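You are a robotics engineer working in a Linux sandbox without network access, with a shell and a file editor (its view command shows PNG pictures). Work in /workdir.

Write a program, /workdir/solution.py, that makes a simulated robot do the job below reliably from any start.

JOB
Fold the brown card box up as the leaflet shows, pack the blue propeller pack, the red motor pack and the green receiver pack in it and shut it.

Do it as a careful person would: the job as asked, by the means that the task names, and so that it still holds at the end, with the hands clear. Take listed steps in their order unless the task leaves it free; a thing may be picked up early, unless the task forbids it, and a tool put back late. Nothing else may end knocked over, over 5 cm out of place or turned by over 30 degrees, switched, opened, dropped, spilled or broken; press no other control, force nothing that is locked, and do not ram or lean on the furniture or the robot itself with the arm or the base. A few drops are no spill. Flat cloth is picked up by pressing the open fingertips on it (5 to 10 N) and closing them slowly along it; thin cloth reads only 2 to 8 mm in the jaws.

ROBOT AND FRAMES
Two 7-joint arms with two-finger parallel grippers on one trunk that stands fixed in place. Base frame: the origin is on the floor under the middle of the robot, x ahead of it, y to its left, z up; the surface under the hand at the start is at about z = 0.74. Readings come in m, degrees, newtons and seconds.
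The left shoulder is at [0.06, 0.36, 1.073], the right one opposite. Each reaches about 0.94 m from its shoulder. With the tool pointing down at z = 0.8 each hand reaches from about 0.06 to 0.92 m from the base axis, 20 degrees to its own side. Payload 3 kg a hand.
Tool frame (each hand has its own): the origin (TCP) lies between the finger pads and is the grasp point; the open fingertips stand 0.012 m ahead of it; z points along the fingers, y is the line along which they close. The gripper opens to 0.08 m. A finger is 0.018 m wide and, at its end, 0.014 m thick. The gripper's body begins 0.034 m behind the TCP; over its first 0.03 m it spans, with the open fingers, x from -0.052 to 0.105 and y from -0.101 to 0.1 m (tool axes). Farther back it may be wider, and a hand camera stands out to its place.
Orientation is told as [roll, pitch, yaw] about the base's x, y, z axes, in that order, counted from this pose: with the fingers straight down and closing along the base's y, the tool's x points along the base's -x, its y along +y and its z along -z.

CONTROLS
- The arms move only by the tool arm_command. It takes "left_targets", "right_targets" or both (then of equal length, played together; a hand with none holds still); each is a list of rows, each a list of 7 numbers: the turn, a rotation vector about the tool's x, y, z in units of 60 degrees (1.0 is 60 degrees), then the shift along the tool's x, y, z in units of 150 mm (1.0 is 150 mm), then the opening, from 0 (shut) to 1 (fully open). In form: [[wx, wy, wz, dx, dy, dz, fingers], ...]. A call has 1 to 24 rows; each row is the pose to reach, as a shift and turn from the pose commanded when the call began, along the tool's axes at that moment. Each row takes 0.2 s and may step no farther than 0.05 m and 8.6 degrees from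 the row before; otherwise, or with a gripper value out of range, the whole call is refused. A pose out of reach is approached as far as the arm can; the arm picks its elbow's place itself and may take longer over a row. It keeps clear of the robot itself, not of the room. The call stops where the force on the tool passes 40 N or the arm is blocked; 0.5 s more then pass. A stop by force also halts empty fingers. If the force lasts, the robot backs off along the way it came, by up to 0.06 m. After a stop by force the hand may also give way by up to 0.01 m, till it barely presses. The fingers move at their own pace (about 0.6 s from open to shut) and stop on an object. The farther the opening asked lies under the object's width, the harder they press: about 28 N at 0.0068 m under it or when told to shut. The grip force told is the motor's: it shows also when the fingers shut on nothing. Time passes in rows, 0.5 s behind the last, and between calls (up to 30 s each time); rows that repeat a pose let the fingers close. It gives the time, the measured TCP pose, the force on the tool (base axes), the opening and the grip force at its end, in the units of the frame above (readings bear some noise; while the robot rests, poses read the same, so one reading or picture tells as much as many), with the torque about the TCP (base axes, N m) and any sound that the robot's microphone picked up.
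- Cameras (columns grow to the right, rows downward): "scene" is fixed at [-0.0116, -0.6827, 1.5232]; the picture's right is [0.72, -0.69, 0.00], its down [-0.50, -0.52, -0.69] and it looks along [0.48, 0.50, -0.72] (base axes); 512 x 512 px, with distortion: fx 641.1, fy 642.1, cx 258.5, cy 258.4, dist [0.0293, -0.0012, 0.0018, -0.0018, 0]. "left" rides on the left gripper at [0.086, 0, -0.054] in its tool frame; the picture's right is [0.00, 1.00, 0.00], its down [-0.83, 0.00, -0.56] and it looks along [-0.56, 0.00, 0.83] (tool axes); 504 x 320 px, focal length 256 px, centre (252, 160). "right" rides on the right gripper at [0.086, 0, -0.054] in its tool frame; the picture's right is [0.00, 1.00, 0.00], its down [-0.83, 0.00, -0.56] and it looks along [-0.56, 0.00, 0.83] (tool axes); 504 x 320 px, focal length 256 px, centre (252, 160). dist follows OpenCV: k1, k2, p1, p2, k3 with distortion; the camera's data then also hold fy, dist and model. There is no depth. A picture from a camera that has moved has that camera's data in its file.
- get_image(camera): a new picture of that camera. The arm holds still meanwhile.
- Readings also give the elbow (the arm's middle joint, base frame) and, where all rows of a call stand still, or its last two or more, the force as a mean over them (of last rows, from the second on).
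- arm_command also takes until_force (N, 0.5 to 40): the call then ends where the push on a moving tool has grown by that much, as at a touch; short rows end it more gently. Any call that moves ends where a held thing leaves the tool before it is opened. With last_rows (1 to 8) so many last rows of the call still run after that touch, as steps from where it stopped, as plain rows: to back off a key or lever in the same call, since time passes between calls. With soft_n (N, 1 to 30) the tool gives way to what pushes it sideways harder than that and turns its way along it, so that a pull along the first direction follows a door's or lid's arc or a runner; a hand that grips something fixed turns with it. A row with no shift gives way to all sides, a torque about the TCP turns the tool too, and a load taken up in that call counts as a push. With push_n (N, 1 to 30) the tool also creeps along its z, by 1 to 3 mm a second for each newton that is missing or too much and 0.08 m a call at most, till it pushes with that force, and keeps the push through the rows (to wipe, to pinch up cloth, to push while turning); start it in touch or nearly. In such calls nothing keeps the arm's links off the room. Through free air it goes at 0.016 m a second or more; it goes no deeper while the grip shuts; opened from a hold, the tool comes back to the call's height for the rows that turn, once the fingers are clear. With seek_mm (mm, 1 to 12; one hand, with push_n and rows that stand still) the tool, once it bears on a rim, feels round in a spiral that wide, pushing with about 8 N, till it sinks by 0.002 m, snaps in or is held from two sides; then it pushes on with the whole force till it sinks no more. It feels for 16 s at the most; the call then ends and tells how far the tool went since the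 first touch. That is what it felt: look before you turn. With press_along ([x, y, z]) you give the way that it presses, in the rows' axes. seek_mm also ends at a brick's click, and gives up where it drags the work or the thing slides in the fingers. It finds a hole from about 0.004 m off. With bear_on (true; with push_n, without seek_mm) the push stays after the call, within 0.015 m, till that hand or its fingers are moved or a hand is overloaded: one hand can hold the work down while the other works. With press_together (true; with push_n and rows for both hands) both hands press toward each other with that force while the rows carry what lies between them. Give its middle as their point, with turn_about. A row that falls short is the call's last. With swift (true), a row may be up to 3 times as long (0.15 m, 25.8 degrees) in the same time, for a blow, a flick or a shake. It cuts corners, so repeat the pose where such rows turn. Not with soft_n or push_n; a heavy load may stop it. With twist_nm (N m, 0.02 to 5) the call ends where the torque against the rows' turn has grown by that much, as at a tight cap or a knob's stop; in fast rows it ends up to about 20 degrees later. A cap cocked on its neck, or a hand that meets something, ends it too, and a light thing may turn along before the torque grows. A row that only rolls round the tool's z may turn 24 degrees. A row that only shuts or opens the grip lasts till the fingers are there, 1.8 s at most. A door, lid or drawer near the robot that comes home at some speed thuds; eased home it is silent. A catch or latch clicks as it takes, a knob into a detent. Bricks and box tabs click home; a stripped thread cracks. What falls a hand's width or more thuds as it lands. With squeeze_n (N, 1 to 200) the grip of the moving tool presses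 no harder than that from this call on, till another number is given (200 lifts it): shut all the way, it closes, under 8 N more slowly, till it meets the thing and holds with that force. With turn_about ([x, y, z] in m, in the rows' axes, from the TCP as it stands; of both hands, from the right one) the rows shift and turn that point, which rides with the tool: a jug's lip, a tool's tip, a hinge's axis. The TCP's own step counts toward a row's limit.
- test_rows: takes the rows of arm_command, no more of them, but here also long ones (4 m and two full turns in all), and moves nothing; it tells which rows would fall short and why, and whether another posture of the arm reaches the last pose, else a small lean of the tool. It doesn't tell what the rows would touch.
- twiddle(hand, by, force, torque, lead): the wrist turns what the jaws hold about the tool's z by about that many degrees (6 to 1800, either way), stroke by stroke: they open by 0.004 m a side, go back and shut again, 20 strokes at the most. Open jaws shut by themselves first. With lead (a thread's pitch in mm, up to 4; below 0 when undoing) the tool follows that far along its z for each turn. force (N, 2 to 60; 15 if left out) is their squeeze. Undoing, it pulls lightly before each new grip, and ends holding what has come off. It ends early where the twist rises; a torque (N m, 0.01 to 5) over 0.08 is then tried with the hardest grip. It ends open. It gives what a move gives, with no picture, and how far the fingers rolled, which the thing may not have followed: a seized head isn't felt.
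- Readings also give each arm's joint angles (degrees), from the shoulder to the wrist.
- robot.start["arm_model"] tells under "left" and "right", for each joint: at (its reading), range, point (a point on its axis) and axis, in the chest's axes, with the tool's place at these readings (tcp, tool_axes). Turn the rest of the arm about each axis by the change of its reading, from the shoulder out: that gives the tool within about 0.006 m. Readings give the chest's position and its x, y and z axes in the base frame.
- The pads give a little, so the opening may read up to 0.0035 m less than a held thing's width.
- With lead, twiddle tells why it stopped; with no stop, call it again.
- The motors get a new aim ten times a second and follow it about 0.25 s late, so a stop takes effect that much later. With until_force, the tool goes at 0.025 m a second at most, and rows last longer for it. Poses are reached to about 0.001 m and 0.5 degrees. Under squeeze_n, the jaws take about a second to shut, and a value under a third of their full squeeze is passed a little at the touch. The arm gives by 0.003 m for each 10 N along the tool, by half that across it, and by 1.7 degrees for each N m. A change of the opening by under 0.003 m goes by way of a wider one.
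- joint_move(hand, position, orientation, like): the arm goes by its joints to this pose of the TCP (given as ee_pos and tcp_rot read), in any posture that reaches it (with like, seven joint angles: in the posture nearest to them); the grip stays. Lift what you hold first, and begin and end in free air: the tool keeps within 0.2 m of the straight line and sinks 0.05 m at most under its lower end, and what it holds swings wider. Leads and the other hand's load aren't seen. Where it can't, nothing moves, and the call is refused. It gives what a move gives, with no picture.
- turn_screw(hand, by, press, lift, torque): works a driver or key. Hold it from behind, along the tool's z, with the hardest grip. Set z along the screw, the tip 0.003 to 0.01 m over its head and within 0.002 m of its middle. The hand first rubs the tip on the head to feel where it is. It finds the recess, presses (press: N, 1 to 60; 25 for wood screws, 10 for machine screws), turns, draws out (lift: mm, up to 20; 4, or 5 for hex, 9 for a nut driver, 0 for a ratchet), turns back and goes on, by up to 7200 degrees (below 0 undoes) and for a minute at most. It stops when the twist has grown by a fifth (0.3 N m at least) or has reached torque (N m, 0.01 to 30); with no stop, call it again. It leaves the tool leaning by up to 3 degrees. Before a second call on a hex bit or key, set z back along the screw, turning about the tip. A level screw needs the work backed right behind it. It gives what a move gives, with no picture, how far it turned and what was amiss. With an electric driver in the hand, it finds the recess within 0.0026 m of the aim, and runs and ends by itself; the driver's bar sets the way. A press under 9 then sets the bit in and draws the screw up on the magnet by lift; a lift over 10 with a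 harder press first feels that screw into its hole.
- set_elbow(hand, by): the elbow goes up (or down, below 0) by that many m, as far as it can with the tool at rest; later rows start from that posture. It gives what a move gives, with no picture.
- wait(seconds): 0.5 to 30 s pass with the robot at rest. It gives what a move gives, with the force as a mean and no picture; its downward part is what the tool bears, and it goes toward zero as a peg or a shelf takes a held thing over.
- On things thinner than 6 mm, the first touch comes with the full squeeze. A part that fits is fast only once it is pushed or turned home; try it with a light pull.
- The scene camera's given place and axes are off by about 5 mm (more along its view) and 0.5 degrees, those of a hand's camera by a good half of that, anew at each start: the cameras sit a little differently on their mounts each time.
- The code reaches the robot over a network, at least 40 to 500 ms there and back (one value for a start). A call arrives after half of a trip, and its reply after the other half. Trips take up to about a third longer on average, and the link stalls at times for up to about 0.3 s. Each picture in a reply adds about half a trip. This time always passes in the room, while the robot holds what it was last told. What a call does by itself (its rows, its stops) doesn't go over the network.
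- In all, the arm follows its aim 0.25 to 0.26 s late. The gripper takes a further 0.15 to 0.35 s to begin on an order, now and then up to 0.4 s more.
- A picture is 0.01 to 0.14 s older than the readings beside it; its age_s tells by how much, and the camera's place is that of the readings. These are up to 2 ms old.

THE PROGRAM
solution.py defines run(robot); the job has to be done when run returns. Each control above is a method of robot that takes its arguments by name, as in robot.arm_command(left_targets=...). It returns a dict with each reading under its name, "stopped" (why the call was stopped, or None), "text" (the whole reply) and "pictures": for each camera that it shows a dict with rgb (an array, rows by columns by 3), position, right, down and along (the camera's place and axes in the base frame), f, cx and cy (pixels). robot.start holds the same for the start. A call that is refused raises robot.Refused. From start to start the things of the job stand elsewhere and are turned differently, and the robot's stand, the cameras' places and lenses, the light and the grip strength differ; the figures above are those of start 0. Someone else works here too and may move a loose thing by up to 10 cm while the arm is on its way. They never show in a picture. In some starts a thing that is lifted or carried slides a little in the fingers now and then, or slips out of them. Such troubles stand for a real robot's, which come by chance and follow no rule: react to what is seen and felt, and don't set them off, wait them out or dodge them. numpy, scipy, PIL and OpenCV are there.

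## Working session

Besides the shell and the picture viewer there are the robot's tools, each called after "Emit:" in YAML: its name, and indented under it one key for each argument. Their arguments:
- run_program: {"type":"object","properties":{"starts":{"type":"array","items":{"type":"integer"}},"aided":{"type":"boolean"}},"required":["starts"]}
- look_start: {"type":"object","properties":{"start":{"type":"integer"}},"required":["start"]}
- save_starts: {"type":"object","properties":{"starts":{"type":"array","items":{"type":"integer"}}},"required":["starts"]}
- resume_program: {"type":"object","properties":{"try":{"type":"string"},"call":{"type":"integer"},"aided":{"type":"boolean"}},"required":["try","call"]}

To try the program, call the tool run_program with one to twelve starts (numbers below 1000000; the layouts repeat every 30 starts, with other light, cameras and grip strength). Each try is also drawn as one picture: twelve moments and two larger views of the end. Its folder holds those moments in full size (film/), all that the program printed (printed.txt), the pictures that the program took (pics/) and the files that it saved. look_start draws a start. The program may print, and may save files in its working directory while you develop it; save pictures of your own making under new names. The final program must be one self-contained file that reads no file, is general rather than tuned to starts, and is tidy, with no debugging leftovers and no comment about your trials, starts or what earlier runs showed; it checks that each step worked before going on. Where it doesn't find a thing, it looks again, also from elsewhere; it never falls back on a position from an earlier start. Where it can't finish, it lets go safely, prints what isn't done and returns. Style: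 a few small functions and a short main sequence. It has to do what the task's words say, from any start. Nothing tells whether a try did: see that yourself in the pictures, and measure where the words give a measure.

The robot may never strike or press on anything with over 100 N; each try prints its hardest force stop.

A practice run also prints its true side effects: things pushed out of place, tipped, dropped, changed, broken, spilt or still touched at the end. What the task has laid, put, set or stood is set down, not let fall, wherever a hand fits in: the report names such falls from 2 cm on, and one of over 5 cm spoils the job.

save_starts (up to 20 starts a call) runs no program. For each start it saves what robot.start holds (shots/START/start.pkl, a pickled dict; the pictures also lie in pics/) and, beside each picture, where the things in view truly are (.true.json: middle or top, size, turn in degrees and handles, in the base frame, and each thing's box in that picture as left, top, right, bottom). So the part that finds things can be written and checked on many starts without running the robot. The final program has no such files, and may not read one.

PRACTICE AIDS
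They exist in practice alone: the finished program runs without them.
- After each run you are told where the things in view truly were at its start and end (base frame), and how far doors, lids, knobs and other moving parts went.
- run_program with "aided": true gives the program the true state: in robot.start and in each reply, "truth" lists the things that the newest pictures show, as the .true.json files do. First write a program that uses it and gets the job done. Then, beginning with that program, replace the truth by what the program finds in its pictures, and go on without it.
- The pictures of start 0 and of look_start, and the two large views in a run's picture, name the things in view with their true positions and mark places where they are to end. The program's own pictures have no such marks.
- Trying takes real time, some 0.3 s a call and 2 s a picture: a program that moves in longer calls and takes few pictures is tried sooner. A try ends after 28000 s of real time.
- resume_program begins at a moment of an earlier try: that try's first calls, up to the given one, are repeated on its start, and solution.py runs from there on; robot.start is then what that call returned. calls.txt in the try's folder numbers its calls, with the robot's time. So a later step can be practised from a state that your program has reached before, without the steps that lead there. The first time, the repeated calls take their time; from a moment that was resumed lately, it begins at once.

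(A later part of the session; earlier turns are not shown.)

```bash
cd /workdir; cat src/vision.py; cat src/debug.py
```

```text
# ---------------------------------------------------------------- the box's shape

Panel = namedtuple("Panel", "parent pivot axis corners")


def mirrored(*half):
    return [*half, *[(-x, y) for x, y in half[::-1]]]


def cut_out():
    """The blank's panels as they lie flat, each with the crease that joins it to its parent."""
    def along(parent, y, *half):
        return Panel(parent, vec(0, y, CARD / 2), vec(np.sign(y), 0, 0), vec(*mirrored(*half)))

    lid, flap, top = -WALL_Y - WALL, -WALL_Y - WALL - LID, WALL_Y + WALL
    panels = {"base": along(None, 0, (SIDE_X, -WALL_Y), (SIDE_X, WALL_Y)),
              "front wall": along("base", WALL_Y, (72, WALL_Y), (72, top)),
              "wall top": along("front wall", top, (69, top), (69, INNER_Y)),
              "inner wall": along("wall top", INNER_Y, (69, INNER_Y), (66, 193.6), (56, 193.6), (56, 196.6), (23, 196.6), (23, 193.6)),
              "back wall": along("base", -WALL_Y, (SIDE_X, -WALL_Y), (SIDE_X, lid)),
              "lid": along("back wall", lid, (68.4, lid), (68.4, flap)),
              "flap": along("lid", flap, (62.8, flap), (51, flap - FLAP))}
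    wing = vec((WING_X, -144.5), (75, -147), (85, -153), (97, -168), (110.2, -191), (110.2, -277.8), (WING_X, -295))
    ear = vec((74.2, EAR_Y), (74.2, 142.5), (111, 142.5), (121, 122.5), (121, EAR_Y))
    wall = vec((SIDE_X, -84), (SIDE_X, 84), (SIDE_X + WALL, 84), (SIDE_X + WALL, -84))
    for side, name in SIDES:
        panels[f"{name} side"] = Panel("base", vec(side * SIDE_X, 0, CARD / 2), vec(0, -side, 0), wall * (side, 1))
        panels[f"{name} wing"] = Panel("lid", vec(side * WING_X, 0, CARD / 2), vec(0, -side, 0), wing * (side, 1))
        for end, part in ENDS:
            panels[f"{name} {part} ear"] = Panel(f"{name} side", vec(0, end * EAR_Y, CARD / 2), vec(end, 0, 0), ear * (side, end))
    return panels


PANELS = cut_out()
FOLDS = list(PANELS)[1:]


def placed(shape):
    """Each panel's axes and origin in the base frame, for a shape told as x, y, yaw and the angles of the folds."""
    places = {"base": (turn("z", shape[2]), vec(*shape[:2], TABLE))}
    bends = Rotation.from_rotvec([np.radians(angle) * PANELS[name].axis for name, angle in zip(FOLDS, shape[3:])]).as_matrix()
    for name, bend in zip(FOLDS, bends):
        (axes, origin), pivot = places[PANELS[name].parent], PANELS[name].pivot
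        places[name] = axes @ bend, origin + axes @ (pivot - bend @ pivot)
    return [np.array(part) for part in zip(*places.values())]


def rims():
    """Points along the panels' edges, each with its panel's number, its edge's way and the way out of the panel."""
    found = []
    for number, panel in enumerate(PANELS.values()):
        wound = np.sign(cv2.contourArea(np.float32(panel.corners), True))
        for start, end in zip(panel.corners, np.roll(panel.corners, -1, axis=0)):
            count, way = int(np.linalg.norm(end - start) / 5), (end - start) / np.linalg.norm(end - start)
            found += [(number, (*start + (end - start) * (k + 0.5) / count, CARD / 2), (*way, 0), (wound * way[1], -wound * way[0], 0))
                      for k in range(count if count > 1 else 0)]
    return [np.array(part) for part in zip(*found)]


def carried(places, panels, points):
    """Where points of the flat blank are once their panels are so placed."""
    return np.einsum("nij,nj->ni", places[0][panels], points) + places[1][panels]


RIM_PANEL, RIM_POINT, RIM_WAY, RIM_OUT = rims()
FACES = [(number, np.c_[panel.corners, np.full(len(panel.corners), z)]) for number, panel in enumerate(PANELS.values()) for z in (0, CARD)]
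CORNER, CORNER_PANEL = np.vstack([face for _, face in FACES]), np.concatenate([[number] * len(face) for number, face in FACES])
FACE_ENDS = np.cumsum([len(face) for _, face in FACES])[:-1]


# ---------------------------------------------------------------- seeing

Pack = namedtuple("Pack", "name size berth channel purity")
PACKS = (Pack("green receiver pack", (58, 34, 17), (-27, 28), 1, 0.2), Pack("red motor pack", (44, 40, 20), (33, 28), 0, 0.5),
         Pack("blue propeller pack", (84, 34, 18), (0, -39), 2, 0.27))
CREEPING = "far side", "near side", "back wall", "flap"
FINGER_ROWS, FLAT, MOUNT_SPREAD = 215, np.zeros(len(FOLDS)), vec(3, 3, 6, 0.3, 0.3, 0.3, 0.4)


def over_table(tan, brightness, brown):
    """How much redder each pixel is than the table at the same brightness, and how much redder card is."""
    def fit(offset, span):
        table = np.full(120, np.percentile(smooth, 6) + offset)
        for _ in range(6):
            above = smooth - table[at]
            card = above > span / 2
            span = np.clip((above @ card + 0.06) / (card.sum() + 1) - above @ ~card / ((~card).sum() + 1), 0.035, 0.08)
            table += gaussian_filter1d(np.bincount(at, above - span * card, 120), 1.5) / counts
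        return np.abs(above - span * card).mean() - offset / 200, tan - table[levels], span

    levels = np.int32(20 * brightness)
    smooth, at = cv2.blur(tan, (5, 5))[brown][::7], levels[brown][::7]
    counts = gaussian_filter1d(np.bincount(at, minlength=120) + 1.0, 1.5)
    return min(fit(0.01, 0.06), fit(-0.01, 0.045), key=lambda result: result[0])[1:]


class View:
    """A hand camera's picture.  Card is told from the table by its redder tan; `card` is 1 on it and 0 off it."""

    def __init__(self, camera, picture, error):
        self.camera, self.rgb, self.focal = camera, np.asarray(picture["rgb"]), picture["f"]
        self.centre = vec(picture["cx"], picture["cy"]) - 0.5
        self.told = 1000 * vec(*picture["position"]), vec(picture["right"], picture["down"], picture["along"]).T
        self.mount(error)
        red, green, blue = np.log(cv2.GaussianBlur(np.float32(self.rgb) + 2, (0, 0), 0.8)).transpose(2, 0, 1)
        warmth, tan = green - blue, red - 1.3 * green + 0.3 * blue
        warmth -= np.percentile(warmth, 70)
        brown = (np.abs(warmth) < 0.1) & (np.abs(tan - np.median(tan[np.abs(warmth) < 0.1])) < 0.12) & (self.rgb[..., 0] < 250)
        tan, span = over_table(tan, green, cv2.erode(np.uint8(brown), np.ones((9, 9))) > 0)
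        self.warm = np.clip(0.5 + (warmth + 0.14) / 0.12, 0, 1)
        self.card = np.clip(tan / span, 0, 1) * self.warm
        hidden = (np.abs(tan) > 0.22) | (self.warm < 0.5) & (np.arange(len(tan)) > FINGER_ROWS)[:, None]
        self.seen = 1 - cv2.dilate(cv2.medianBlur(np.float32(hidden), 3), np.ones((5, 5)))
        self.votes = ((self.card - 0.5) * self.seen)[::2, ::2].copy()

    def mount(self, error):
        """Corrects the camera's place by a shift and a turn in its own axes."""
        place, axes = self.told
        self.place, self.axes = place + axes @ error[:3], axes @ Rotation.from_rotvec(np.radians(error[3:6])).as_matrix()

    def pixels(self, points):
        local = (points - self.place) @ self.axes
        return self.centre + self.focal * local[..., :2] / np.maximum(local[..., 2:], 20)

    def on_plane(self, pixels, height):
        rays = np.c_[(pixels - self.centre) / self.focal, np.ones(len(pixels))] @ self.axes.T
        return (self.place + rays * (TABLE + height - self.place[2]) / rays[:, 2:])[:, :2]

    def silhouette(self, places, scale=1):
        mask = np.zeros(self.card[::scale, ::scale].shape, np.uint8)
        for corners in np.split(np.int32(16 / scale * self.pixels(carried(places, CORNER_PANEL, CORNER)) + 0.5), FACE_ENDS):
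            cv2.fillPoly(mask, [corners], 1, shift=4)
        return mask


def sample(picture, pixels):
    return cv2.remap(np.float32(picture), np.float32(pixels), None, cv2.INTER_LINEAR)


def agreement(views, shape):
    """How much more card than other things the shape covers in the pictures."""
    places = placed(shape)
    return sum(view.votes[view.silhouette(places, 2) > 0].sum() for view in views)


def edges(view, shape, reach):
    """Pairs the points on the shape's silhouette with the card's edge in the picture; also tells how many there were to pair."""
    places = placed(shape)
    eye = np.einsum("nji,nj->ni", places[0][RIM_PANEL], view.place - carried(places, RIM_PANEL, RIM_POINT))
    points = RIM_POINT - np.outer(np.sign((eye * RIM_OUT).sum(axis=1) * eye[:, 2]), (0, 0, CARD / 2))
    at, ahead = (view.pixels(carried(places, RIM_PANEL, points + shift)) for shift in (0, RIM_WAY))
    way = (ahead - at) / np.maximum(np.linalg.norm(ahead - at, axis=1, keepdims=True), 1e-6)
    across, steps = way[:, ::-1] * (1, -1), np.arange(-reach - 3, reach + 3.1, 0.5)
    mask = sample(view.silhouette(places), at[:, None] + across[:, None] * vec(-5, -2.2, 2.2, 5)[:, None]) > 0.5
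    flip = mask[:, :2].all(axis=1) * 1.0 * ~mask[:, 2:].any(axis=1) - mask[:, 2:].all(axis=1) * 1.0 * ~mask[:, :2].any(axis=1)
    out = across * flip[:, None]
    line = at[:, None] + out[:, None] * steps[:, None]
    profile = gaussian_filter1d(np.mean([sample(view.card, line + k * way[:, None]) for k in (-1.5, 0, 1.5)], axis=0), 1.5, axis=1)
    fall = profile[:, :-10] - profile[:, 10:]
    best, rows = fall[:, 1:-1].argmax(axis=1) + 1, np.arange(len(at))
    weights = np.maximum(fall - 0.6 * fall[rows, best, None], 0) * (np.abs(np.arange(fall.shape[1]) - best[:, None]) < 6) + 1e-9
    found = at + out * (weights @ steps[5:-5] / weights.sum(axis=1))[:, None]
    visible = (flip != 0) & (sample(view.seen, line[:, 4:-4]).min(axis=1) > 0.9)
    kept = visible & (fall[rows, best] > 0.33)
    return RIM_PANEL[kept], points[kept], found[kept], out[kept], visible.sum()


def refine(views, shape, mounts, fold_spread, mount_spread=0 * MOUNT_SPREAD):
    """Fits the shape, and the cameras' mounts if they have any spread, to the card's edges.

    Returns both, and the part of the silhouette that lies on an edge.
    """
    scale = np.r_[20, 20, 10, fold_spread, np.tile(mount_spread, len(HANDS))]
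    start, free = np.r_[shape, mounts.ravel()], np.flatnonzero(scale)

    def unpack(change):
        values = start.copy()
        values[free] += change * scale[free]
        for view in views:
            view.mount(values[len(shape):].reshape(mounts.shape)[HANDS.index(view.camera)])
        return values[:len(shape)], values[len(shape):].reshape(mounts.shape)

    def misses(change):
        shape, mounts = unpack(change)
        places = placed(shape)
        return np.concatenate([((view.pixels(carried(places, panels, points)) - found) * out).sum(axis=1) + mounts[HANDS.index(view.camera), 6]
                               for view, (panels, points, found, out, _) in zip(views, pairs)])

    change = np.zeros(len(free))
    for reach, slack in ((8, 3), (4, 1.5), (3, 0.8), (2, 0.6)):
        pairs = [edges(view, unpack(change)[0], reach) for view in views]
        for _ in range(2):
            miss = misses(change)
            slopes = np.stack([(misses(change + 0.01 * unit) - miss) / 0.01 for unit in np.eye(len(free))], axis=1)
            weighted = slopes.T / (1 + (miss / slack) ** 2) / 2
            change -= np.linalg.solve(weighted @ slopes + np.eye(len(free)), weighted @ miss + change)
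    return *unpack(change), np.sum(np.abs(misses(change)) < 1.5) / max(40, sum(pair[-1] for pair in pairs))


def climb(score, start, steps, halvings):
    """Changes one value at a time by ever smaller steps as long as the score grows."""
    best, top = start, score(start)
    for part in 0.5 ** np.arange(halvings):
        moved = True
        while moved:
            moved = False
            for index, sign in product(np.flatnonzero(steps), (1, -1)):
                trial = best + sign * part * steps * (np.arange(len(best)) == index)
                if (value := score(trial)) > top:
                    best, top, moved = trial, value, True
    return best


def find_shape(views, guesses, loose):
    """The shape near one of the guesses that covers the card best, with a liking for the first; only `loose` folds may change."""
    def score(guess, shape):
        return agreement(views, shape) - 0.4 * np.abs(shape - guess)[3:].sum() - 1e6 * (shape[3:].min() < -6)

    found = []
    for guess in guesses:
        moved = climb(partial(score, guess), guess, np.r_[24, 24, 6, FLAT], 3)
        found.append(climb(partial(score, guess), moved, np.r_[4, 4, 1, 16 * loose], 4))
    return max(found, key=partial(score, guesses[0]))


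def search(views, shape, reach):
    """The likeliest few places of the box round about the given one."""
    shifts = np.arange(-reach, reach + 1, 45)
    places = [shape + np.r_[x, y, yaw, 0 * shape[3:]] for x, y, yaw in product(shifts, shifts, (-30, -15, 0, 15, 30))]
    return sorted(places, key=partial(agreement, views))[-3:]


def find_leaflet(views):
    """The middle of the leaflet's foot, where the table meets white paper along a straight line."""
    grid = np.dstack(np.broadcast_arrays(*np.meshgrid(np.arange(440, 800, 1.5), np.arange(-600, 300, 3)), TABLE + CARD))
    edge = 0
    for view in views:
        grey = sample(1 - view.warm, view.pixels(grid))
        warm = sample(view.warm, view.pixels(grid))
        edge = np.maximum(edge, np.roll(warm, 2, axis=1) * np.roll(grey, -2, axis=1))
    length = cv2.GaussianBlur(cv2.blur(edge, (1, int(LEAFLET / 3)), borderType=cv2.BORDER_CONSTANT), (0, 0), 1.5)
    return Frame(*grid[np.unravel_index(length.argmax(), length.shape)][:2], 0) if length.max() > 0.3 else None


def pack_spots(view, pack):
    """The places where a blob of the pack's colour stands on a footprint of its size, each with its misfit."""
    rgb = cv2.GaussianBlur(np.float32(view.rgb), (0, 0), 0.6) + 4
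    own, others = rgb[..., pack.channel], np.delete(rgb, pack.channel, axis=2).max(axis=2)
    mask = cv2.morphologyEx(np.uint8(1 - others / own > pack.purity), cv2.MORPH_CLOSE, np.ones((5, 5)))
    for blob in cv2.findContours(mask, cv2.RETR_EXTERNAL, cv2.CHAIN_APPROX_SIMPLE)[0]:
        hull = cv2.convexHull(blob)[:, 0]
        if cv2.contourArea(hull) < 120 or hull.min() < 1 or (hull.max(axis=0) + 2 > mask.shape[::-1]).any():
            continue
        length, width, height = pack.size
        for size, doubt in ((pack.size, 0), ((length, height, width), 2)):
            area, foot = cv2.intersectConvexConvex(*[np.float32(view.on_plane(hull, z)) for z in (1, size[2] + 1)])
            if area > 100:
                (x, y), sides, yaw = cv2.minAreaRect(foot)
                spot = Frame(x, y, yaw + 90 * (sides[1] > sides[0]), size=size)
                yield np.abs(np.sort(sides)[::-1] + 2 - size[:2]).max() + doubt + 20 * max(0, 0.85 - area / np.prod(sides)), spot


class Eyes:
    """Keeps track of the box, its folds, the packs and the leaflet with the two hand cameras."""

    def __init__(self, arms):
        self.arms, self.mounts = arms, np.zeros((len(HANDS), len(MOUNT_SPREAD)))
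        self.packs, self.hindered, self.leaflet = {}, Counter(), None
        self.believe(np.r_[450, -120, 0, FLAT])

    def believe(self, shape):
        self.shape, self.box = shape, Frame(*shape[:3])
        self.box.fold = dict(zip(FOLDS, shape[3:]))

    def folded(self, angles):
        return np.r_[self.shape[:3], list({**self.box.fold, **angles}.values())]

    def views(self, cameras=HANDS):
        return [View(camera, self.arms.look(camera), self.mounts[HANDS.index(camera)]) for camera in cameras]

    def find_things(self, views):
        """Finds the flat blank, the leaflet and the packs, sets the cameras' mounts right, and tells whether all views agree."""
        rough = find_shape(views, search(views, self.shape, 180), FLAT)
        shape, mounts, fit = refine(views, rough, np.zeros_like(self.mounts), FLAT, MOUNT_SPREAD)
        self.leaflet = find_leaflet(views)
        if fit < 0.85 or not self.leaflet:
            return False
        self.mounts = mounts
        self.believe(shape)
        self.see_packs(views)
        return True

    def see_box(self, expect, cameras=HANDS):
        """Looks at the box after a step that was to bring the folds in `expect` to those angles, and tells whether it was found."""
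        views = self.views(cameras)
        worked = np.array([name in expect for name in FOLDS])
        spread = 3 * (worked | np.isin(FOLDS, CREEPING) & (self.shape[3:] > 25))
        guesses = [self.folded(expect), self.shape]
        shape, _, fit = refine(views, find_shape(views, guesses, worked), self.mounts, spread)
        if fit < 0.7:
            guesses = [shape, *search(views, guesses[0], 135), *search(views, guesses[1], 135)]
            anew, _, better = refine(views, find_shape(views, guesses, FLAT + 1), self.mounts, FLAT + 3)
            shape, fit = (anew, better) if better > 0.72 else (shape, fit)
        if fit > 0.6:
            self.believe(np.r_[shape[:3], np.maximum(shape[3:], 0)])
            self.see_packs(views)
        return fit > 0.6

    def see_packs(self, views):
        """Notes where the packs are that these views show whole, and returns those packs."""
        seen = {}
        for pack in PACKS:
            misfit, spot = min((found for view in views for found in pack_spots(view, pack)), key=lambda found: found[0], default=(99, None))
            if misfit < 5.5:
                seen[pack] = spot
        self.packs.update(seen)
        return seen

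    def see_pack(self, pack):
        return pack in self.see_packs(self.views(["left"]))

# ================= practice layer
import sys,builtins
def print(*a): builtins.print(*a,file=sys.stdout if "mock" in sys.argv[0] else open("log.txt","a"))
np.set_printoptions(precision=1,suppress=True,linewidth=220)
class Spy:
    def __init__(s,robot):
        s.r=robot; s.Refused=robot.Refused; s.start=robot.start; s.truth={}; s.lately=set(); s.fresh=set(); s.n=0; s.eyes=None; s.last=robot.start; s.quiet=False; s.take(robot.start)
    def take(s,rep):
        if 'left_ee_pos' in rep: s.last=rep
        t=rep.get('truth')
        if t:
            if isinstance(t,dict): t=t.get('things',t)
            s.fresh={rename(x['name'].replace('brown card box ','')) for x in t}; s.lately|=s.fresh
            for x in t: s.truth[rename(x['name'].replace('brown card box ',''))]=x
        return rep
    def __getattr__(s,name):
        f=getattr(s.r,name)
        def call(**kw):
            rep=s.take(f(**kw)); s.n+=1
            if not s.quiet: s.show(name,kw,rep)
            return rep
        return call
    def ang(s): return ' '.join(ab(k)+'=%.0f'%v['now'] for k,v in s.truth.items() if 'now' in v and abs(v['now'])>0.9 and k in s.fresh and 'switch' not in k and not ('ear' in k.split()[-1] and 87<v['now']<93)) if s.truth else ''
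    def show(s,name,kw,rep):
        fr=sys._getframe(2)
        while fr.f_code.co_name in('move','go','look','both','each','play','views','<lambda>','<dictcomp>','<listcomp>'): fr=fr.f_back
        B=s.eyes.box if s.eyes else Frame(0,0,0); r=s.last; o=f"[{s.n}] {fr.f_code.co_name}:{fr.f_lineno}"
        open('joints.txt','a').write(repr((s.n,r['left_joint angles'],r['right_joint angles'],'meet the other' in rep['text'],'leant' in rep['text']))+'\n')
        if name=='get_image':
            import json
            open('views.jsonl','a').write(json.dumps(dict(n=s.n,cam=kw['camera'],truth=rep.get('truth'),tag=getattr(s,'tag',None),hands={k:r[k] for k in r if k.endswith(('ee_pos','tcp_rot','gripper_width'))}))+'\n'); return
        for h in HANDS:
            R=turn('xyz',r[h+'_tcp_rot'])@DOWN; p=1000*vec(*r[h+'_ee_pos'])+12*R[:,2]; f=B.axes.T@vec(*r.get(h+'_mean force',r[h+'_ft_force']))
            if h+'_targets' in kw or kw.get('hand')==h: o+=f" {h[0].upper()}{B.local(p)} g{1000*r[h+'_gripper_width']:.1f}/{r[h+'_gripper_force']:.0f} F{np.round(f).astype(int)}"
            elif np.linalg.norm(f)>2.5: o+=f" {h[0]}F{np.round(f).astype(int)}"
        if 'brown card box' in s.truth:
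            t=s.truth['brown card box']; o+=f" b{np.round(B.local(1000*vec(*t['centre']))-(0,0,1.5)).astype(int)}{(t['yaw']-B.yaw)%360-180:.0f}"+(f" t{t['tilt']}" if t['tilt'] else '')
        extra=[l for l in rep['text'].split('\n') if not l.startswith(('left_','right_','chest','clock','stops so far','left joints','right joints'))]
        print(o,s.ang(),[e[:160] for e in extra if e] or '')
    def true_pose(s):
        T={k:s.truth[k] for k in s.lately}
        M={'brown card box':(0,0),'far side':(71.5,0),'near side':(-71.5,0),'front wall':(0,86.5),'back wall':(0,-86.5)}
        if abs(T.get('back wall',{'now':9})['now'])<3: M['lid']=(0,-137.5)
        if abs(T.get('front wall',{'now':9})['now'])<3: M['wall top']=(0,137.5)
        k=[n for n in M if n in T]
        if len(k)<3: return np.full(3,np.nan)
        A=np.array([complex(*M[n]) for n in k]); B=1000*np.array([complex(*T[n].get('pivot',T[n]['centre'])[:2]) for n in k])
        a=np.angle(np.sum((B-B.mean())*np.conj(A-A.mean()))); c=B.mean()-A.mean()*np.exp(1j*a)
        return np.array([c.real,c.imag,np.degrees(a)])
def rename(k): return k.replace('left','far').replace('right','near').replace('lid wing','wing').replace('lid flap','flap')
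def ab(k): return ''.join(w[0] for w in k.replace('front wall','F W').split())
_refine,_Eyes,_run=refine,Eyes,run
FITS=[]
def refine(*a):
    r=_refine(*a); FITS.append(round(r[2],2)); return r
class Eyes(_Eyes):
    def __init__(s,arms): super().__init__(arms); s.spy=arms.robot; s.spy.eyes=s; s.spy.tag=('cal',{})
    def note(s,what,ok,expect={}):
        P=s.spy; T={k:P.truth[k] for k in P.lately}
        o=[f"{ab(k)}{a:.0f}"+(f"/{T[k]['now']:.0f}" if k in T else '') for k,a in s.box.fold.items() if k in expect or k in T and abs(T[k]['now']-a)>6]
        o+=[f"{p.name[0].upper()}{np.round(s.box.local(f.origin)[:2]).astype(int)}"+(f"!{e}" if p.name in T and np.abs(e:=f.origin[:2]-1000*vec(*T[p.name]['centre'][:2])).max()>3 else '')+('T' if f.size!=p.size else '') for p,f in s.packs.items()]
        print(f'SEE[{P.n}]',what,ok,*FITS,s.shape[:3],'err',s.shape[:3]-P.true_pose(),*o); FITS.clear(); P.lately=set()
        open('state.txt','a').write(repr((P.n,s.shape.round(2).tolist(),s.mounts.round(3).tolist(),s.leaflet and s.leaflet.origin[:2].tolist(),{p.name:(*f.origin[:2].tolist(),float(f.yaw),f.size) for p,f in s.packs.items()}))+'\n')
        return ok
    def views(s,*a): s.spy.lately=set(); return super().views(*a)
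    def find_things(s,v): return s.note('find',super().find_things(v))
    def see_box(s,e,*a): s.spy.tag=('box',e); return s.note('box',super().see_box(e,*a),e)
    def see_pack(s,p): s.spy.tag=('pack',p.name); return s.note(p.name.split()[0],super().see_pack(p))
def run(robot): _run(Spy(robot))
def resumed(robot,state):
    arms=Arms(Spy(robot)); eyes=Eyes(arms); _,shape,mounts,leaf,packs=state
    eyes.believe(np.array(shape)); eyes.mounts=np.array(mounts); eyes.leaflet=Frame(*leaf,0); eyes.packs={p:Frame(*packs[p.name]) for p in PACKS}
    return arms,eyes
```

```bash
cd /workdir; python3 dev/locks.py 100 102 103; cat dev/l.sh; cat dev/locks.py
```

```text
100_15 s85/92 e136/93 64,20g59.8 
100_19 s88/88 e-/- 70,17g60.0 79,70g36.5 74,106g9.2 73,106g11.1 76,103g11.2 80,99g11.4** 
100_23 s86/87 e-/- 69,21g60.1 60,88g36.7 61,118g8.6 58,120g10.6 60,117g10.8 67,110g11.4 70,107g11.5 70,107g11.5 70,106g13.6 
100_27 s88/88 e-/- 73,17g59.9 81,68g36.2 75,105g9.1 75,105g10.6 79,100g10.5 80,99g10.5** 
100_3 s86/89 e-/- 68,21g60.0 52,84g41.0 30,109g37.1 17,132g29.8 58,120g10.7 60,116g11.6 65,112g10.8 79,100g25.5** 79,100g11.4 
100_6 s88/88 e-/- 76,17g59.8 82,66g36.2 74,106g9.0 73,106g10.8 80,99g10.4** 
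100_9 s85/85 e-/- 49,41g59.9 37,105g36.8 27,122g30.3 23,126g30.1 22,127g29.7 46,125g14.7 53,121g12.7 57,118g12.3 75,95g17.0 
102_1 R[ -0.2 -83.7 45.3] g26.9 F33 b0,0,0 s89/92 e-/- 61,70g34.6 72,76g35.9 69,111g8.6 67,112g9.9 69,110g10.0 71,108g10.3 82,98g10.9** 
102_11 R[ 0.7 -81.3 46.2] g26.2 F21 b1,0,0 s89/92 e-/- 13,125g36.9 56,122g9.1 53,123g11.3 57,120g10.8 62,114g11.5 70,107g11.9 70,110g9.1 70,108g11.6 70,108g10.9 70,110g9.3 69,109g11.0 70,109g13.9 
102_13 R[ 2.5 -81.9 39.2] g30.4 F0 b21,0,0 
102_15 R[ 2.3 -84.4 45. ] g27.6 F25 b0,-1,0 s92/89 e-/- 93,56g35.7 70,110g8.9 70,108g11.4 70,108g11.2 70,107g11.3 70,107g11.3 73,107g9.2 73,107g9.2 83,96g10.1** 
102_23 R[ 0.7 -84.6 45. ] g27.9 F27 b7,0,0 s88/92 e-/- 73,76g36.2 69,111g9.0 69,111g9.0 
102_27 R[ 2.7 -86.8 44.3] g28.6 F29 b1,0,0 s91/91 e-/- 98,49g36.4 72,108g9.4 78,102g10.3 81,99g10.2** 
102_4 R[ 2. -84.7 45. ] g26.8 F20 b1,-1,0 s89/91 e-/- 93,55g36.5 71,109g9.0 70,107g11.7 70,107g11.8 70,107g11.8 70,107g11.8 70,109g10.2 84,95g10.2** 
102_5 R[ 2.3 -83.8 45.2] g27.4 F21 b0,-1,-1 s89/91 e-/- 97,52g36.4 77,103g9.1 79,102g9.6 80,99g9.9** 
102_6 R[ 1.8 -85.4 44.6] g26.8 F26 b3,0,0 s88/91 e-/- 76,71g36.4 73,107g9.1 69,111g9.2 70,108g11.1 70,108g11.1 70,108g11.1 72,108g9.0 80,99g10.4** 
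102_7 R[ -0.2 -85.6 44.5] g27.2 F28 b1,1,-1 s88/91 e-/- 70,78g36.2 68,112g8.8 64,115g10.4 69,110g10.5 69,109g10.5 69,109g10.5 74,106g9.1 74,106g9.1 82,98g10.2** 
102_8 R[ 1.7 -83.2 44.5] g28.0 F23 b5,0,0 s89/92 e-/- 8,129g36.8 -,139g33.8 -2,141g34.0 -4,142g33.5 -6,146g33.2 -4,146g31.9 -,145g30.2 7,142g27.9 7,142g27.8 9,142g27.2 15,139g24.9 20,137g23.5 
102_9 R[ 3.6 -84.8 44.4] g27.1 F20 b6,0,0 s89/90 e-/- 94,55g35.8 77,104g9.4 78,103g9.0 78,102g9.8 81,99g9.7** 
103_1 R[ -0.8 -81.7 43.6] g23.6 F29 b-1,-1,0 s92/92 e-/- 18,123g35.6 53,125g9.4 56,123g8.4 60,119g9.5 65,114g9.9 67,113g8.8 69,111g9.8 69,111g9.9 69,111g8.7 70,108g10.9 70,108g11.7 
103_10 R[ 2.1 -84.7 43.6] g23.2 F16 b1,0,0 s92/91 e-/- 98,51g36.1 71,110g9.1 69,109g10.6 70,109g10.2 70,109g10.2 72,108g9.3 72,108g9.3 88,92g10.3** 
103_11 R[ 0.8 -85.3 44.1] g23.2 F12 b0,0,0 s92/92 e-/- 98,52g36.6 74,98g15.2 73,99g14.8 72,100g14.3 72,102g14.3 71,104g13.5 70,105g13.0 70,105g12.9 70,108g10.4 70,109g10.4 70,108g12.3 
103_12 R[ 1.2 -85.3 43.4] g22.6 F18 b1,0,0 s92/91 e-/- 98,50g36.8 80,100g9.2 80,99g10.0** 
103_13 R[ 1.3 -85.2 44.1] g22.6 F20 b0,0,0 s90/89 e-/- 94,55g35.0 69,111g9.2 69,111g9.2 70,110g9.9 71,108g10.1 72,107g10.1 73,107g9.0 87,93g10.2** 
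103_14 R[ 1. -83.4 45.4] g22.5 F15 b-1,-1,0 s90/90 e-/- 96,51g36.1 70,110g8.9 70,110g8.9 80,100g9.5** 
103_15 R[ 1. -81.7 45.4] g22.9 F18 b1,-1,0 s92/92 e-/- 71,79g36.5 70,110g8.9 68,112g9.4 68,112g9.5 69,110g9.5 70,110g8.8 70,107g13.5 70,109g10.2 70,110g8.8 70,111g8.8 70,108g11.1 70,107g12.1 
103_16 R[ 0.5 -83.8 44.2] g23.2 F19 b0,0,0 s92/92 e-/- 98,50g35.9 70,110g9.0 69,109g10.1 69,109g10.1 70,109g10.1 70,110g8.9 70,108g10.9 70,108g10.8 70,110g8.9 70,109g11.0 70,108g12.0 
103_2 R[ -2.2 -83.9 44.5] g24.8 F21 b0,-1,-1 s92/92 e-/- 83,68g35.8 70,110g9.1 69,109g10.4 69,109g10.3 70,109g10.3 70,110g9.2 70,109g10.3 70,109g10.3 70,110g9.1 71,104g13.1 71,104g13.7 
103_23 R[ 1.5 -84.5 43.6] g22.6 F17 b0,0,0 s92/88 e-/- 79,70g36.3 69,107g11.9 69,111g8.7 69,111g9.4 69,111g9.6 70,109g9.6 71,109g9.2 72,108g10.2 72,106g10.2 72,108g9.2 72,107g10.6 73,106g11.5 
103_8 R[ -0.3 -82.9 44.5] g23.1 F16 b-1,1,0 s91/92 e-/- 98,49g37.0 71,109g8.8 71,108g10.4 72,107g10.4 87,93g9.7** 
103_9 R[ -0.6 -84.7 44.9] g23.6 F17 b0,0,-1 s90/92 e-/- 95,53g36.2 70,110g9.0 69,109g10.3 69,109g10.3 70,109g10.4 70,110g9.1 70,109g10.7 70,109g10.2 70,110g9.0 70,109g10.3 70,108g12.5 
# run start from to
sed -n "$3,$4p" /workdir/runs/$1_start$2/log.txt | sed -E 's/  +/ /g; s/\[ /[/g; s/ \]/]/g; s/ (rfe|lfe|rs|ls|rbe|lbe|fw)=(88|89|9[0-4])//g' | cut -c1-${5:-220}
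import re,glob,sys
for run in sys.argv[1:]:
  for d in sorted(glob.glob(f'runs/{run}_start*')):
    L=[l for l in open(d+'/log.txt') if ' lock_front:' in l or ' hold_sides:' in l]
    if not L: continue
    def A(l,k):
        m=re.search(r' '+k+r'=(-?\d+)',l); return m[1] if m else '-'
    H=[l for l in L if 'hold_sides' in l]; K=[l for l in L if 'lock_front' in l]
    o=d[5:].replace('start','')+' '
    if H: o+='R'+re.sub(r'\s+',' ',re.search(r' R(\[.*?\] g[\d.]+)',H[-1])[1])+' F'+re.search(r' F\[(.*?)\]',H[-1])[1].split()[2]+' b'+','.join(re.search(r' b\[(.*?)\]',H[-1])[1].split())+' '
    if len(K)>3: o+=f"s{A(K[3],'fs')}/{A(K[3],'ns')} e{A(K[3],'ffe')}/{A(K[3],'nfe')} "
    for l in K[2:-1]:
        g=re.search(r' L\[.*?\] g([\d.]+)',l)
        o+=f"{A(l,'wt')},{A(l,'iw')}g{g[1] if g else ''}"+'*'*l.count('click')+' '
    print(o[:200])
```

```bash
cd /workdir; for r in 103_start16 103_start8 103_start14 100_start19 102_start15; do echo $r; grep -E "lock_front|hold_sides" runs/$r/log.txt | sed -E 's/  +/ /g; s/\[ /[/g; s/ \]/]/g; s/lock_front://' | cut -c1-170 | tail -n +4; done
```

```text
103_start16
[206] 377 L[-1.3 71.4 13.4] g35.9/1 F[0 -2 2] rF[-3 0 20] b[0 0 0]-0 fs=92 FW=90 wt=98 iw=50 ns=92 
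[207] 377 L[-0.6 83.4 14.2] g9.0/36 F[1 2 6] rF[-1 -1 18] b[1 0 0]-0 fs=92 FW=90 wt=70 iw=110 ns=92 
[208] 382 L[-1.4 84.6 11.2] g10.1/6 F[0 0 1] rF[-1 0 18] b[1 1 0]-0 fs=92 FW=90 wt=69 iw=109 ns=92 
[209] 382 L[-1. 84.6 9.9] g10.1/7 F[-4 6 13] rF[0 -1 17] b[1 1 0]-0 fs=92 FW=90 wt=69 iw=109 ns=92 
[210] 382 L[-0.7 84.6 9.7] g10.1/7 F[-3 2 19] rF[0 -1 17] b[1 1 0]-0 fs=92 FW=90 wt=70 iw=109 ns=92 
[211] 382 L[-0.4 85. 9.9] g8.9/30 F[-3 1 14] rF[0 0 17] b[1 1 0]-0 fs=92 FW=90 wt=70 iw=110 ns=92 
[212] 382 L[-0.2 84.6 9.8] g10.9/3 F[-5 0 21] rF[0 0 17] b[1 1 0]-0 fs=92 FW=90 wt=70 iw=108 ns=92 
[213] 382 L[-0.1 84.6 9.8] g10.8/2 F[-6 0 28] rF[1 -1 17] b[1 1 0]-0 fs=92 FW=90 wt=70 iw=108 ns=92 
[214] 382 L[-0. 85.2 9.8] g8.9/36 F[-2 -5 13] rF[0 0 17] b[1 2 0]-0 fs=92 FW=90 wt=70 iw=110 ns=92 
[215] 382 L[0.1 84.9 9.8] g11.0/3 F[-3 -2 20] rF[0 0 17] b[1 2 0]-0 fs=92 FW=90 wt=70 iw=109 ns=92 
[216] 382 L[0.4 85.3 9.7] g12.0/0 F[-5 1 29] rF[1 -1 16] b[1 2 0]-0 fs=92 FW=90 wt=70 iw=108 ns=92 
[217] 383 L[-0. 87.1 10.] g28.0/0 F[-1 -2 5] rF[0 -1 17] b[1 2 0]-0 fs=92 FW=90 wt=70 iw=108 ns=92 
103_start8
[136] 377 L[-0.7 71.7 13.8] g37.0/1 F[0 -2 1] rF[-3 0 16] b[0 1 0]1 fs=91 FW=90 iw=49 wt=98 ns=92 
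[137] 377 L[0.2 83.1 14.4] g8.8/33 F[-2 0 5] rF[0 0 15] b[0 0 0]1 fs=91 FW=90 iw=109 wt=71 ns=92 
[138] 382 L[-0.5 83.1 11.9] g10.4/1 F[0 -2 0] rF[-1 0 15] b[0 0 0]1 fs=91 FW=90 iw=108 wt=71 ns=92 
[139] 382 L[0.4 82.7 9.7] g10.4/0 F[-1 1 11] rF[0 0 15] b[0 0 0]1 fs=91 FW=90 iw=107 wt=72 ns=92 
[140] 382 L[0.7 83.2 8.1] g9.7/1 F[-2 1 16] rF[0 0 15] b[0 0 0]1 fs=91 FW=90 iw=93 wt=87 ns=92 ['heard: click, click']
[141] 383 L[-0.3 83.8 8.2] g27.6/0 F[0 0 1] rF[-1 0 15] b[0 0 0]1 fs=91 FW=90 iw=92 wt=88 ns=92 
103_start14
[146] 377 L[-0.2 71.3 14.2] g36.1/1 F[0 -2 2] rF[-2 0 13] b[0 -1 0]0 fs=90 ns=90 FW=88 wt=96 iw=51 
[147] 377 L[-0. 82.8 14.8] g8.9/41 F[0 -1 4] rF[-1 0 14] b[0 -1 0]0 fs=90 ns=90 FW=90 wt=70 iw=110 
[148] 382 L[-0.3 84.6 11.8] g8.9/27 F[-1 2 2] rF[-1 0 14] b[1 2 0]0 fs=90 ns=90 FW=90 wt=70 iw=110 
[149] 382 L[0.7 84.5 9.1] g9.5/3 F[-1 4 9] rF[0 0 13] b[1 2 0]0 fs=90 ns=90 FW=90 wt=80 iw=100 ['heard: click, click']
[150] 383 L[0.2 83.8 9.] g27.9/0 F[1 1 2] rF[-1 0 13] b[1 2 0]0 fs=90 ns=90 FW=90 wt=80 iw=99 
100_start19
[140] 344 L[-0.5 71.8 13.3] g36.5/1 F[0 -2 1] rF[-2 -1 16] b[1 0 0]0 fs=88 ns=88 iw=70 wt=79 FW=88 
[141] 344 L[-0.8 82.9 12.2] g9.2/28 F[1 0 0] rF[-1 0 15] b[1 0 2]0 t1 nbe=95 fs=88 ns=88 iw=106 wt=74 FW=90 
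[142] 349 L[-0.5 83. 11.9] g11.1/0 F[0 -1 0] R[1.8 -80.4 47.] g27.3/0 F[-1 1 15] b[1 0 0]0 nbe=95 fs=88 ns=88 iw=106 wt=73 FW=90 
[143] 349 L[-0. 82.4 9.2] g11.2/1 F[-4 3 11] R[1.9 -80.6 46.9] g27.2/0 F[0 0 14] b[1 0 0]0 nbe=95 fs=89 ns=89 iw=103 wt=76 FW=90 
[144] 349 L[0.2 82.2 8.7] g11.4/2 F[-6 2 19] R[1.9 -80.7 46.8] g27.0/0 F[1 0 14] b[1 0 0]0 nbe=95 fs=89 ns=89 iw=99 wt=80 FW=90 ['heard: click, click']
[145] 350 L[-0.3 83. 9.] g28.3/0 F[-1 -1 3] rF[-2 0 15] b[1 0 0]0 nbe=95 fs=89 ns=89 iw=99 wt=80 FW=90 
102_start15
[199] 371 L[-0.5 69.6 56.3] g60.4/1 F[-2 -1 2] rF[-3 0 24] b[0 -1 0]0 fs=91 FW=89 ns=88 wt=62 iw=29 
[200] 374 L[-1.4 72.1 13.1] g35.7/1 F[0 -1 2] rF[-1 -1 23] b[0 -1 0]0 fs=91 FW=88 ns=89 wt=93 iw=56 
[201] 374 L[-0.5 82.5 13.5] g8.9/38 F[-2 -3 3] rF[-2 -1 24] b[1 -1 0]0 fs=92 FW=90 ns=89 wt=70 iw=110 
[202] 380 L[-0.3 83.1 11.8] g11.4/4 F[0 1 1] R[2.8 -84.6 44.8] g27.6/0 F[-2 -1 24] b[1 0 0]0 fs=92 FW=90 ns=89 wt=70 iw=108 
[203] 380 L[-0.1 82.8 10.1] g11.2/5 F[-2 4 13] R[2.8 -84.7 44.8] g27.9/0 F[-1 -1 24] b[1 0 0]0 fs=92 FW=90 ns=89 wt=70 iw=108 
[204] 380 L[0.3 82.8 9.8] g11.3/4 F[-4 3 22] R[2.8 -84.8 44.9] g27.9/0 F[-1 -1 24] b[1 0 0]0 fs=92 FW=90 ns=89 wt=70 iw=107 
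[205] 380 L[0.4 82.8 9.8] g11.3/4 F[-6 2 29] R[2.8 -84.8 44.9] g28.0/0 F[-1 -1 23] b[1 0 0]0 fs=92 FW=90 ns=89 wt=70 iw=107 
[206] 380 L[0.8 84.4 9.9] g9.2/32 F[0 3 1] R[3.2 -84.5 47.8] g29.2/0 F[0 0 9] b[1 1 0]0 fs=90 FW=90 ns=88 wt=73 iw=107 ['stopped in row 6 (left hand): the force on the to
[207] 380 L[0.9 84.3 9.8] g9.2/32 F[-2 -3 13] R[3.2 -83.6 44.2] g28.4/0 F[3 0 31] b[1 1 0]0 fs=92 FW=90 ns=90 wt=73 iw=107 
[208] 380 L[1.1 84.1 8.2] g10.1/0 F[-2 0 17] R[3. -84. 44.4] g28.4/0 F[4 0 27] b[1 1 0]0 fs=92 FW=90 ns=90 wt=83 iw=96 ['heard: click, click']
[209] 381 L[0.8 86. 8.6] g28.2/0 F[0 -2 3] rF[3 -1 28] b[1 1 0]0 fs=92 FW=90 ns=90 wt=83 iw=96 
```

```bash
cd /workdir; bash dev/l.sh 103 1 140 175 260
```

```text
[157] fold_ear:330 L[-75. -99.9 35.8] g60.0/0 F[0 -1 0] rF[-3 2 30] b[-1 -1 0]-0 fs=62 ns=76 
[158] fold_ear:331 L[-68.6 -45.1 35.4] g15.0/1 F[-1 0 1] rF[-3 2 30] b[-1 -1 0]-0 fs=62 nbe=167 ns=87 
[159] fold_ear:332 L[-75.8 -98.9 87.5] g56.9/0 F[1 -1 0] rF[-3 2 29] b[-1 -1 0]-0 fs=62 ns=64 
[160] travel:200 L[23.2 100. 166.1] g80.1/0 F[1 1 0] R[33. -189.5 170.3] g79.8/0 F[0 1 0] b[-1 -1 0]-0 fs=62 
SEE[162] box True 0.96 [413.8 -159.7 -2.] err [0.8 0.8 -0.3] nbe91/91 G[62 274] R[198 277] B[131 274]
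[163] travel:200 L[0.6 178.2 90.1] g80.1/0 F[1 -1 0] R[115.7 -135.3 89.8] g0.0/31 F[0 0 -1] b[-1 0 0]0 fs=62 
[164] pin:212 L[0.9 177.6 6.] g80.2/0 F[-6 3 20] b[-1 0 0]0 fs=62 
[165] pin:216 L[0.9 177.6 5.9] g80.2/0 F[-2 0 29] b[-1 0 0]0 fs=62 
[166] fold_ear:330 lF[-2 0 29] R[77. -91.6 34.2] g60.5/0 F[0 -1 0] b[-1 0 0]0 fs=62 fbe=93 
[167] fold_ear:331 lF[-2 0 29] R[69.1 -47.7 35.1] g13.6/1 F[1 0 0] b[-1 0 0]0 fs=86 fbe=168 ns=64 
[168] fold_ear:332 lF[-2 0 29] R[75.4 -100.5 83.4] g57.1/0 F[0 0 0] b[-1 0 0]0 fs=62 
[169] travel:200 L[19.5 102.6 170.7] g80.0/0 F[0 0 0] R[32.7 -187.9 173.3] g79.8/0 F[0 -1 0] b[-1 0 0]0 fs=62 
SEE[171] box True 0.98 [413.5 -159.6 -2.] err [0.7 0.9 -0.1] fbe92/90 G[62 274] R[198 277] B[131 274]
[172] travel:200 L[2.2 208.2 91.2] g0.0/29 F[0 0 0] R[1. -19.3 87.] g79.8/0 F[0 0 0] b[0 0 1]0 fs=62 ns=64 
[173] pin:212 R[-0.6 -23. 4.5] g79.8/0 F[1 1 21] b[0 0 0]0 fs=62 ns=64 
[174] pin:216 R[-0.6 -23. 4.4] g79.8/0 F[-1 -1 31] b[0 0 0]0 fs=62 ns=64 
[175] lift_edge:264 L[-0.5 207.5 0.7] g0.0/29 F[0 0 0] rF[-1 -1 31] b[0 0 0]0 fs=62 ns=64 
[176] lift_edge:269 L[-0.1 209.7 0.8] g0.0/29 F[0 0 0] rF[-1 -1 31] b[0 0 0]0 fs=62 ns=64 
[177] lift_edge:269 L[-0.4 208.4 1.] g0.0/29 F[0 0 0] rF[-1 -1 31] b[0 0 0]0 fs=62 ns=64 
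[178] lift_edge:269 L[-1.2 207.2 1.2] g0.0/29 F[0 0 0] rF[-1 -1 31] b[0 0 0]0 fs=62 ns=64 
[179] lift_edge:269 L[-1.3 206.2 1.4] g0.0/29 F[0 0 0] rF[-1 -1 32] b[0 0 0]0 fs=62 ns=64 
[180] lift_edge:269 L[1.1 202.6 1.2] g0.0/29 F[0 0 0] rF[-1 -1 32] b[0 0 0]0 fs=62 ns=64 
[181] lift_edge:269 L[1.5 201.4 0.7] g0.0/30 F[-1 3 1] rF[-1 -1 31] b[0 0 0]0 fs=62 ns=64 
[182] lift_edge:269 L[1.4 201.4 0.7] g0.0/29 F[1 5 6] rF[-1 -1 31] b[0 0 0]0 fs=62 ns=64 
[183] lift_edge:269 L[1.4 201.3 0.8] g0.0/29 F[1 10 4] rF[-1 -1 31] b[0 0 0]0 fs=62 ns=64 
[184] lift_edge:271 L[1.4 177.5 46.] g0.0/29 F[0 3 2] rF[-1 -1 32] b[0 -1 0]0 fs=62 ns=64 iw=42 wt=15 FW=2 
[185] crack:281 L[1. 210.8 8.5] g0.0/29 F[-1 -1 -1] rF[-1 -2 33] b[0 0 0]0 fs=62 ns=64 iw=15 
[186] raise_front:344 L[1.2 152.9 62.9] g0.0/29 F[0 2 0] rF[-1 -2 32] b[0 -1 0]0 fs=62 ns=64 iw=42 wt=14 FW=25 
[187] raise_front:345 L[1.4 70.5 78.6] g0.0/30 F[1 0 3] rF[0 -1 31] b[0 -1 0]0 fs=62 ffe=94 ns=64 iw=38 wt=12 nfe=94 FW=87 ['left hand out of reach, approached as far as the arm can: row 12 (row 12: the arm would meet the other arm; short by 0.005 m and 0.0 de
While trying to fold the front wall to 47 degrees: a move was stopped: out of reach
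[188] let_go:1049 L[1.4 70.5 78.6] g0.0/29 F[1 1 2] rF[-1 -2 31] b[0 -1 0]0 fs=62 ffe=94 ns=64 iw=38 wt=12 nfe=94 FW=87 
[189] let_go:1049 lF[1 0 3] R[-0.5 -23.3 4.4] g79.8/0 F[-1 -2 32] b[0 -1 0]0 fs=62 ffe=94 ns=64 iw=38 wt=12 nfe=94 FW=87 
[190] travel:200 L[22.4 100.7 170.] g80.0/0 F[-1 0 0] R[32.8 -189.5 168.5] g79.8/0 F[0 0 0] b[-2 -63 1]0 fs=62 iw=21 wt=4 FW=45 
SEE[192] box True 0.96 [409.6 -222.2 -2.4] err [0.7 0.2 -0.3] FW45/45 wt17/4 iw5/21 G[63 337] R[198 341] B[131 338]
[193] travel:200 L[-0.3 208.8 109.9] g59.9/0 F[0 -1 0] R[0. -86.4 112.1] g79.8/0 F[0 0 1] b[-1 0 0]0 fs=62 ns=64 iw=21 wt=4 FW=45 
[194] hold_sides:357 R[-0.8 -81.7 43.6] g23.6/0 F[-6 3 29] b[-1 -1 0]0 fs=92 ns=92 iw=21 wt=4 FW=45 
```

```bash
cd /workdir; grep -n "reach" runs/103_start12/log.txt runs/103_start13/log.txt | cut -c1-420 | sed -E 's/  +/ /g'; cat dev/kin.py | head -60
```

```text
runs/103_start12/log.txt:224:[246] travel:200 L[ -81.1 -178.5 92.2] g49.8/0 F[0 0 0] R[ -0.2 -329.5 90.5] g70.0/0 F[-1 0 -1] b[1 0 0]-0 fs=90 fw=89 ns=90 wt=82 nw=22 ['left hand out of reach, approached as far as the arm can: row 2 (row 2: joint 1, 2 at its end (1 is at the shoulder); short by 0.038 m and 0.0 degrees)']
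runs/103_start12/log.txt:225:While trying to fold the near wing to 90 degrees: a move was stopped: out of reach
runs/103_start12/log.txt:232:[254] travel:200 L[ -82.7 -177.7 88.9] g50.1/0 F[ 0 -1 0] R[ 0.3 -329.2 89.5] g69.9/0 F[0 0 0] b[ 1 0 -1]-0 fs=90 fw=89 ns=90 wt=82 nw=22 ['left hand out of reach, approached as far as the arm can: row 2 (row 2: joint 1, 2 at its end (1 is at the shoulder); short by 0.038 m and 0.0 degrees)']
runs/103_start12/log.txt:233:While trying to fold the near wing to 90 degrees: a move was stopped: out of reach
runs/103_start12/log.txt:239:[261] travel:200 L[ -92.9 -115.5 91.4] g0.1/33 F[0 0 1] R[ 33.9 -261.7 89. ] g79.8/0 F[0 1 0] b[1 0 0]-0 fs=90 fw=89 ns=90 wt=82 nw=22 ['left hand out of reach, approached as far as the arm can: row 14 (row 14: joint 1, 2 at its end (1 is at the shoulder); short by 0.022 m and 0.0 degrees)']
runs/103_start12/log.txt:240:While trying to fold the near wing to 19 degrees: a move was stopped: out of reach
runs/103_start12/log.txt:246:[268] travel:200 L[ -81.8 -177.5 89.7] g49.8/0 F[-1 1 0] R[ -0. -329.5 90.6] g70.1/0 F[ 0 -1 1] b[1 0 0]-0 fs=90 fw=89 ns=90 wt=82 nw=22 ['left hand out of reach, approached as far as the arm can: row 2 (row 2: joint 1, 2 at its end (1 is at the shoulder); short by 0.038 m and 0.0 degrees)']
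runs/103_start12/log.txt:247:While trying to fold the near wing to 90 degrees: a move was stopped: out of reach
runs/103_start13/log.txt:258:[283] travel:200 L[ -79.8 -179.6 91.9] g49.8/0 F[0 0 0] R[ 0.2 -330.2 89.9] g70.0/0 F[0 0 0] b[ 0 1 -1]-0 fs=91 fw=86 ns=91 nw=24 wt=86 ['left hand out of reach, approached as far as the arm can: row 2 (row 2: joint 1, 2 at its end (1 is at the shoulder); short by 0.035 m and 0.0 degrees)']
runs/103_start13/log.txt:259:While trying to fold the near wing to 90 degrees: a move was stopped: out of reach
runs/103_start13/log.txt:266:[291] travel:200 L[ -83.5 -179.5 89.3] g49.9/0 F[-1 0 0] R[ 0.4 -330.3 88.9] g69.8/0 F[ 0 -1 0] b[0 0 0]0 fs=91 fw=86 ns=91 nw=24 wt=86 ['left hand out of reach, approached as far as the arm can: row 2 (row 2: joint 1, 2 at its end (1 is at the shoulder); short by 0.034 m and 0.0 degrees)']
runs/103_start13/log.txt:267:While trying to fold the near wing to 90 degrees: a move was stopped: out of reach
runs/103_start13/log.txt:274:[299] travel:200 L[ -83.2 -179.5 86.7] g50.1/0 F[-1 -1 0] R[ -0.6 -329.7 89.8] g70.2/0 F[0 0 0] b[0 0 0]0 fs=91 fw=86 ns=91 nw=24 wt=86 ['left hand out of reach, approached as far as the arm can: row 2 (row 2: joint 1, 2 at its end (1 is at the shoulder); short by 0.038 m and 0.0 degrees)']
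runs/103_start13/log.txt:275:While trying to fold the near wing to 90 degrees: a move was stopped: out of reach
import numpy as np, pickle
from scipy.spatial.transform import Rotation as Rot
M=pickle.load(open('/workdir/shots/0/start.pkl','rb'))['arm_model']
CH=np.array([0,0,1.073])
def fk(h,q):
    m=M[h]; R=np.eye(3); t=np.zeros(3); P=[];A=[]
    for i in range(7):
        p=R@np.array(m['point'][i])+t; a=R@np.array(m['axis'][i]); a/=np.linalg.norm(a); P.append(p+CH);A.append(a)
        Q=Rot.from_rotvec(a*np.radians(q[i]-m['at'][i])).as_matrix(); R=Q@R; t=Q@(t-p)+p
    return R@np.array(m['tcp'])+t+CH, R@np.array(m['tool_axes']).T, np.array(P), np.array(A)
def ik(h,p,R,q0=None,it=60):
    m=M[h]; q=np.array(m['at'] if q0 is None else q0,float); lo,hi=np.array(m['range']).T
    for _ in range(it):
        x,Q,P,A=fk(h,q)
        e=np.r_[p-x,0.3*Rot.from_matrix(R@Q.T).as_rotvec()]
        J=np.vstack([np.cross(A,x-P).T,0.3*A.T]); Ji=J.T@np.linalg.inv(J@J.T+1e-4*np.eye(6))
        n=np.zeros(7); n[2]=-np.radians(q[2]-10)*0.2; n[4]=-np.radians(q[4])*0.1
        d=Ji@e+(np.eye(7)-Ji@J)@n; d*=min(1,0.3/max(abs(d).max(),1e-9))
        q=np.clip(q+np.degrees(d),lo,hi)
        if np.linalg.norm(e)<2e-4 and abs(d).max()<2e-3: break
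    return q,np.linalg.norm(e)
def spheres(h,q,g=1.):
    x,R,P,A=fk(h,q); S=[]
    def add(n,pts,r): S.extend((n,p,r) for p in pts)
    L=lambda a,b,n: np.linspace(a,b,n)
    T=lambda *v: x+R@np.array(v)/1000
    for z in(-46,-70,-90):
        for xx in(-18,18): add('hand',L(T(xx,-90,z),T(xx,90,z),9),0.013)
    add('cam',[T(86,0,-56)],0.02); add('cam',L(T(30,0,-90),T(80,0,-62),4),0.008)
    add('plug',[T(-38,0,-95),T(-38,0,-70)],0.017)
    for s in(-1,1):
        add('finger',L(T(0,s*(7+40*g),4),T(0,s*(16+40*g),-30),4),0.009)
    add('l7',L(T(0,0,-115),T(0,0,-255),6),0.046); add('l7',[T(0,-60,-128),T(0,60,-128)],0.028)
    W=P[5]; a=A[5]*(-1 if h=='left' else 1)
    add('l6',L(W,T(0,0,-207),3),0.05); add('l6',L(W,W+a*0.08,3),0.05)
    E=P[3]; u=(W-E)/np.linalg.norm(W-E); u=A[4]*np.sign(A[4]@u)
    add('l5',L(W+a*0.095,W+a*0.07-u*0.16,5),0.04); add('l5',L(W-u*0.17,W-u*0.36,5),0.06)
    add('elbow',L(E-A[3]*0.06,E+A[3]*0.06,3),0.06)
    return S
def clear(Sa,Sb):
    a=np.array([s[1] for s in Sa]);b=np.array([s[1] for s in Sb])
    d=np.linalg.norm(a[:,None]-b[None],axis=2)-np.array([s[2] for s in Sa])[:,None]-np.array([s[2] for s in Sb])[None]
    i,j=np.unravel_index(d.argmin(),d.shape); return round(d.min()*1000),Sa[i][0],Sb[j][0]
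```

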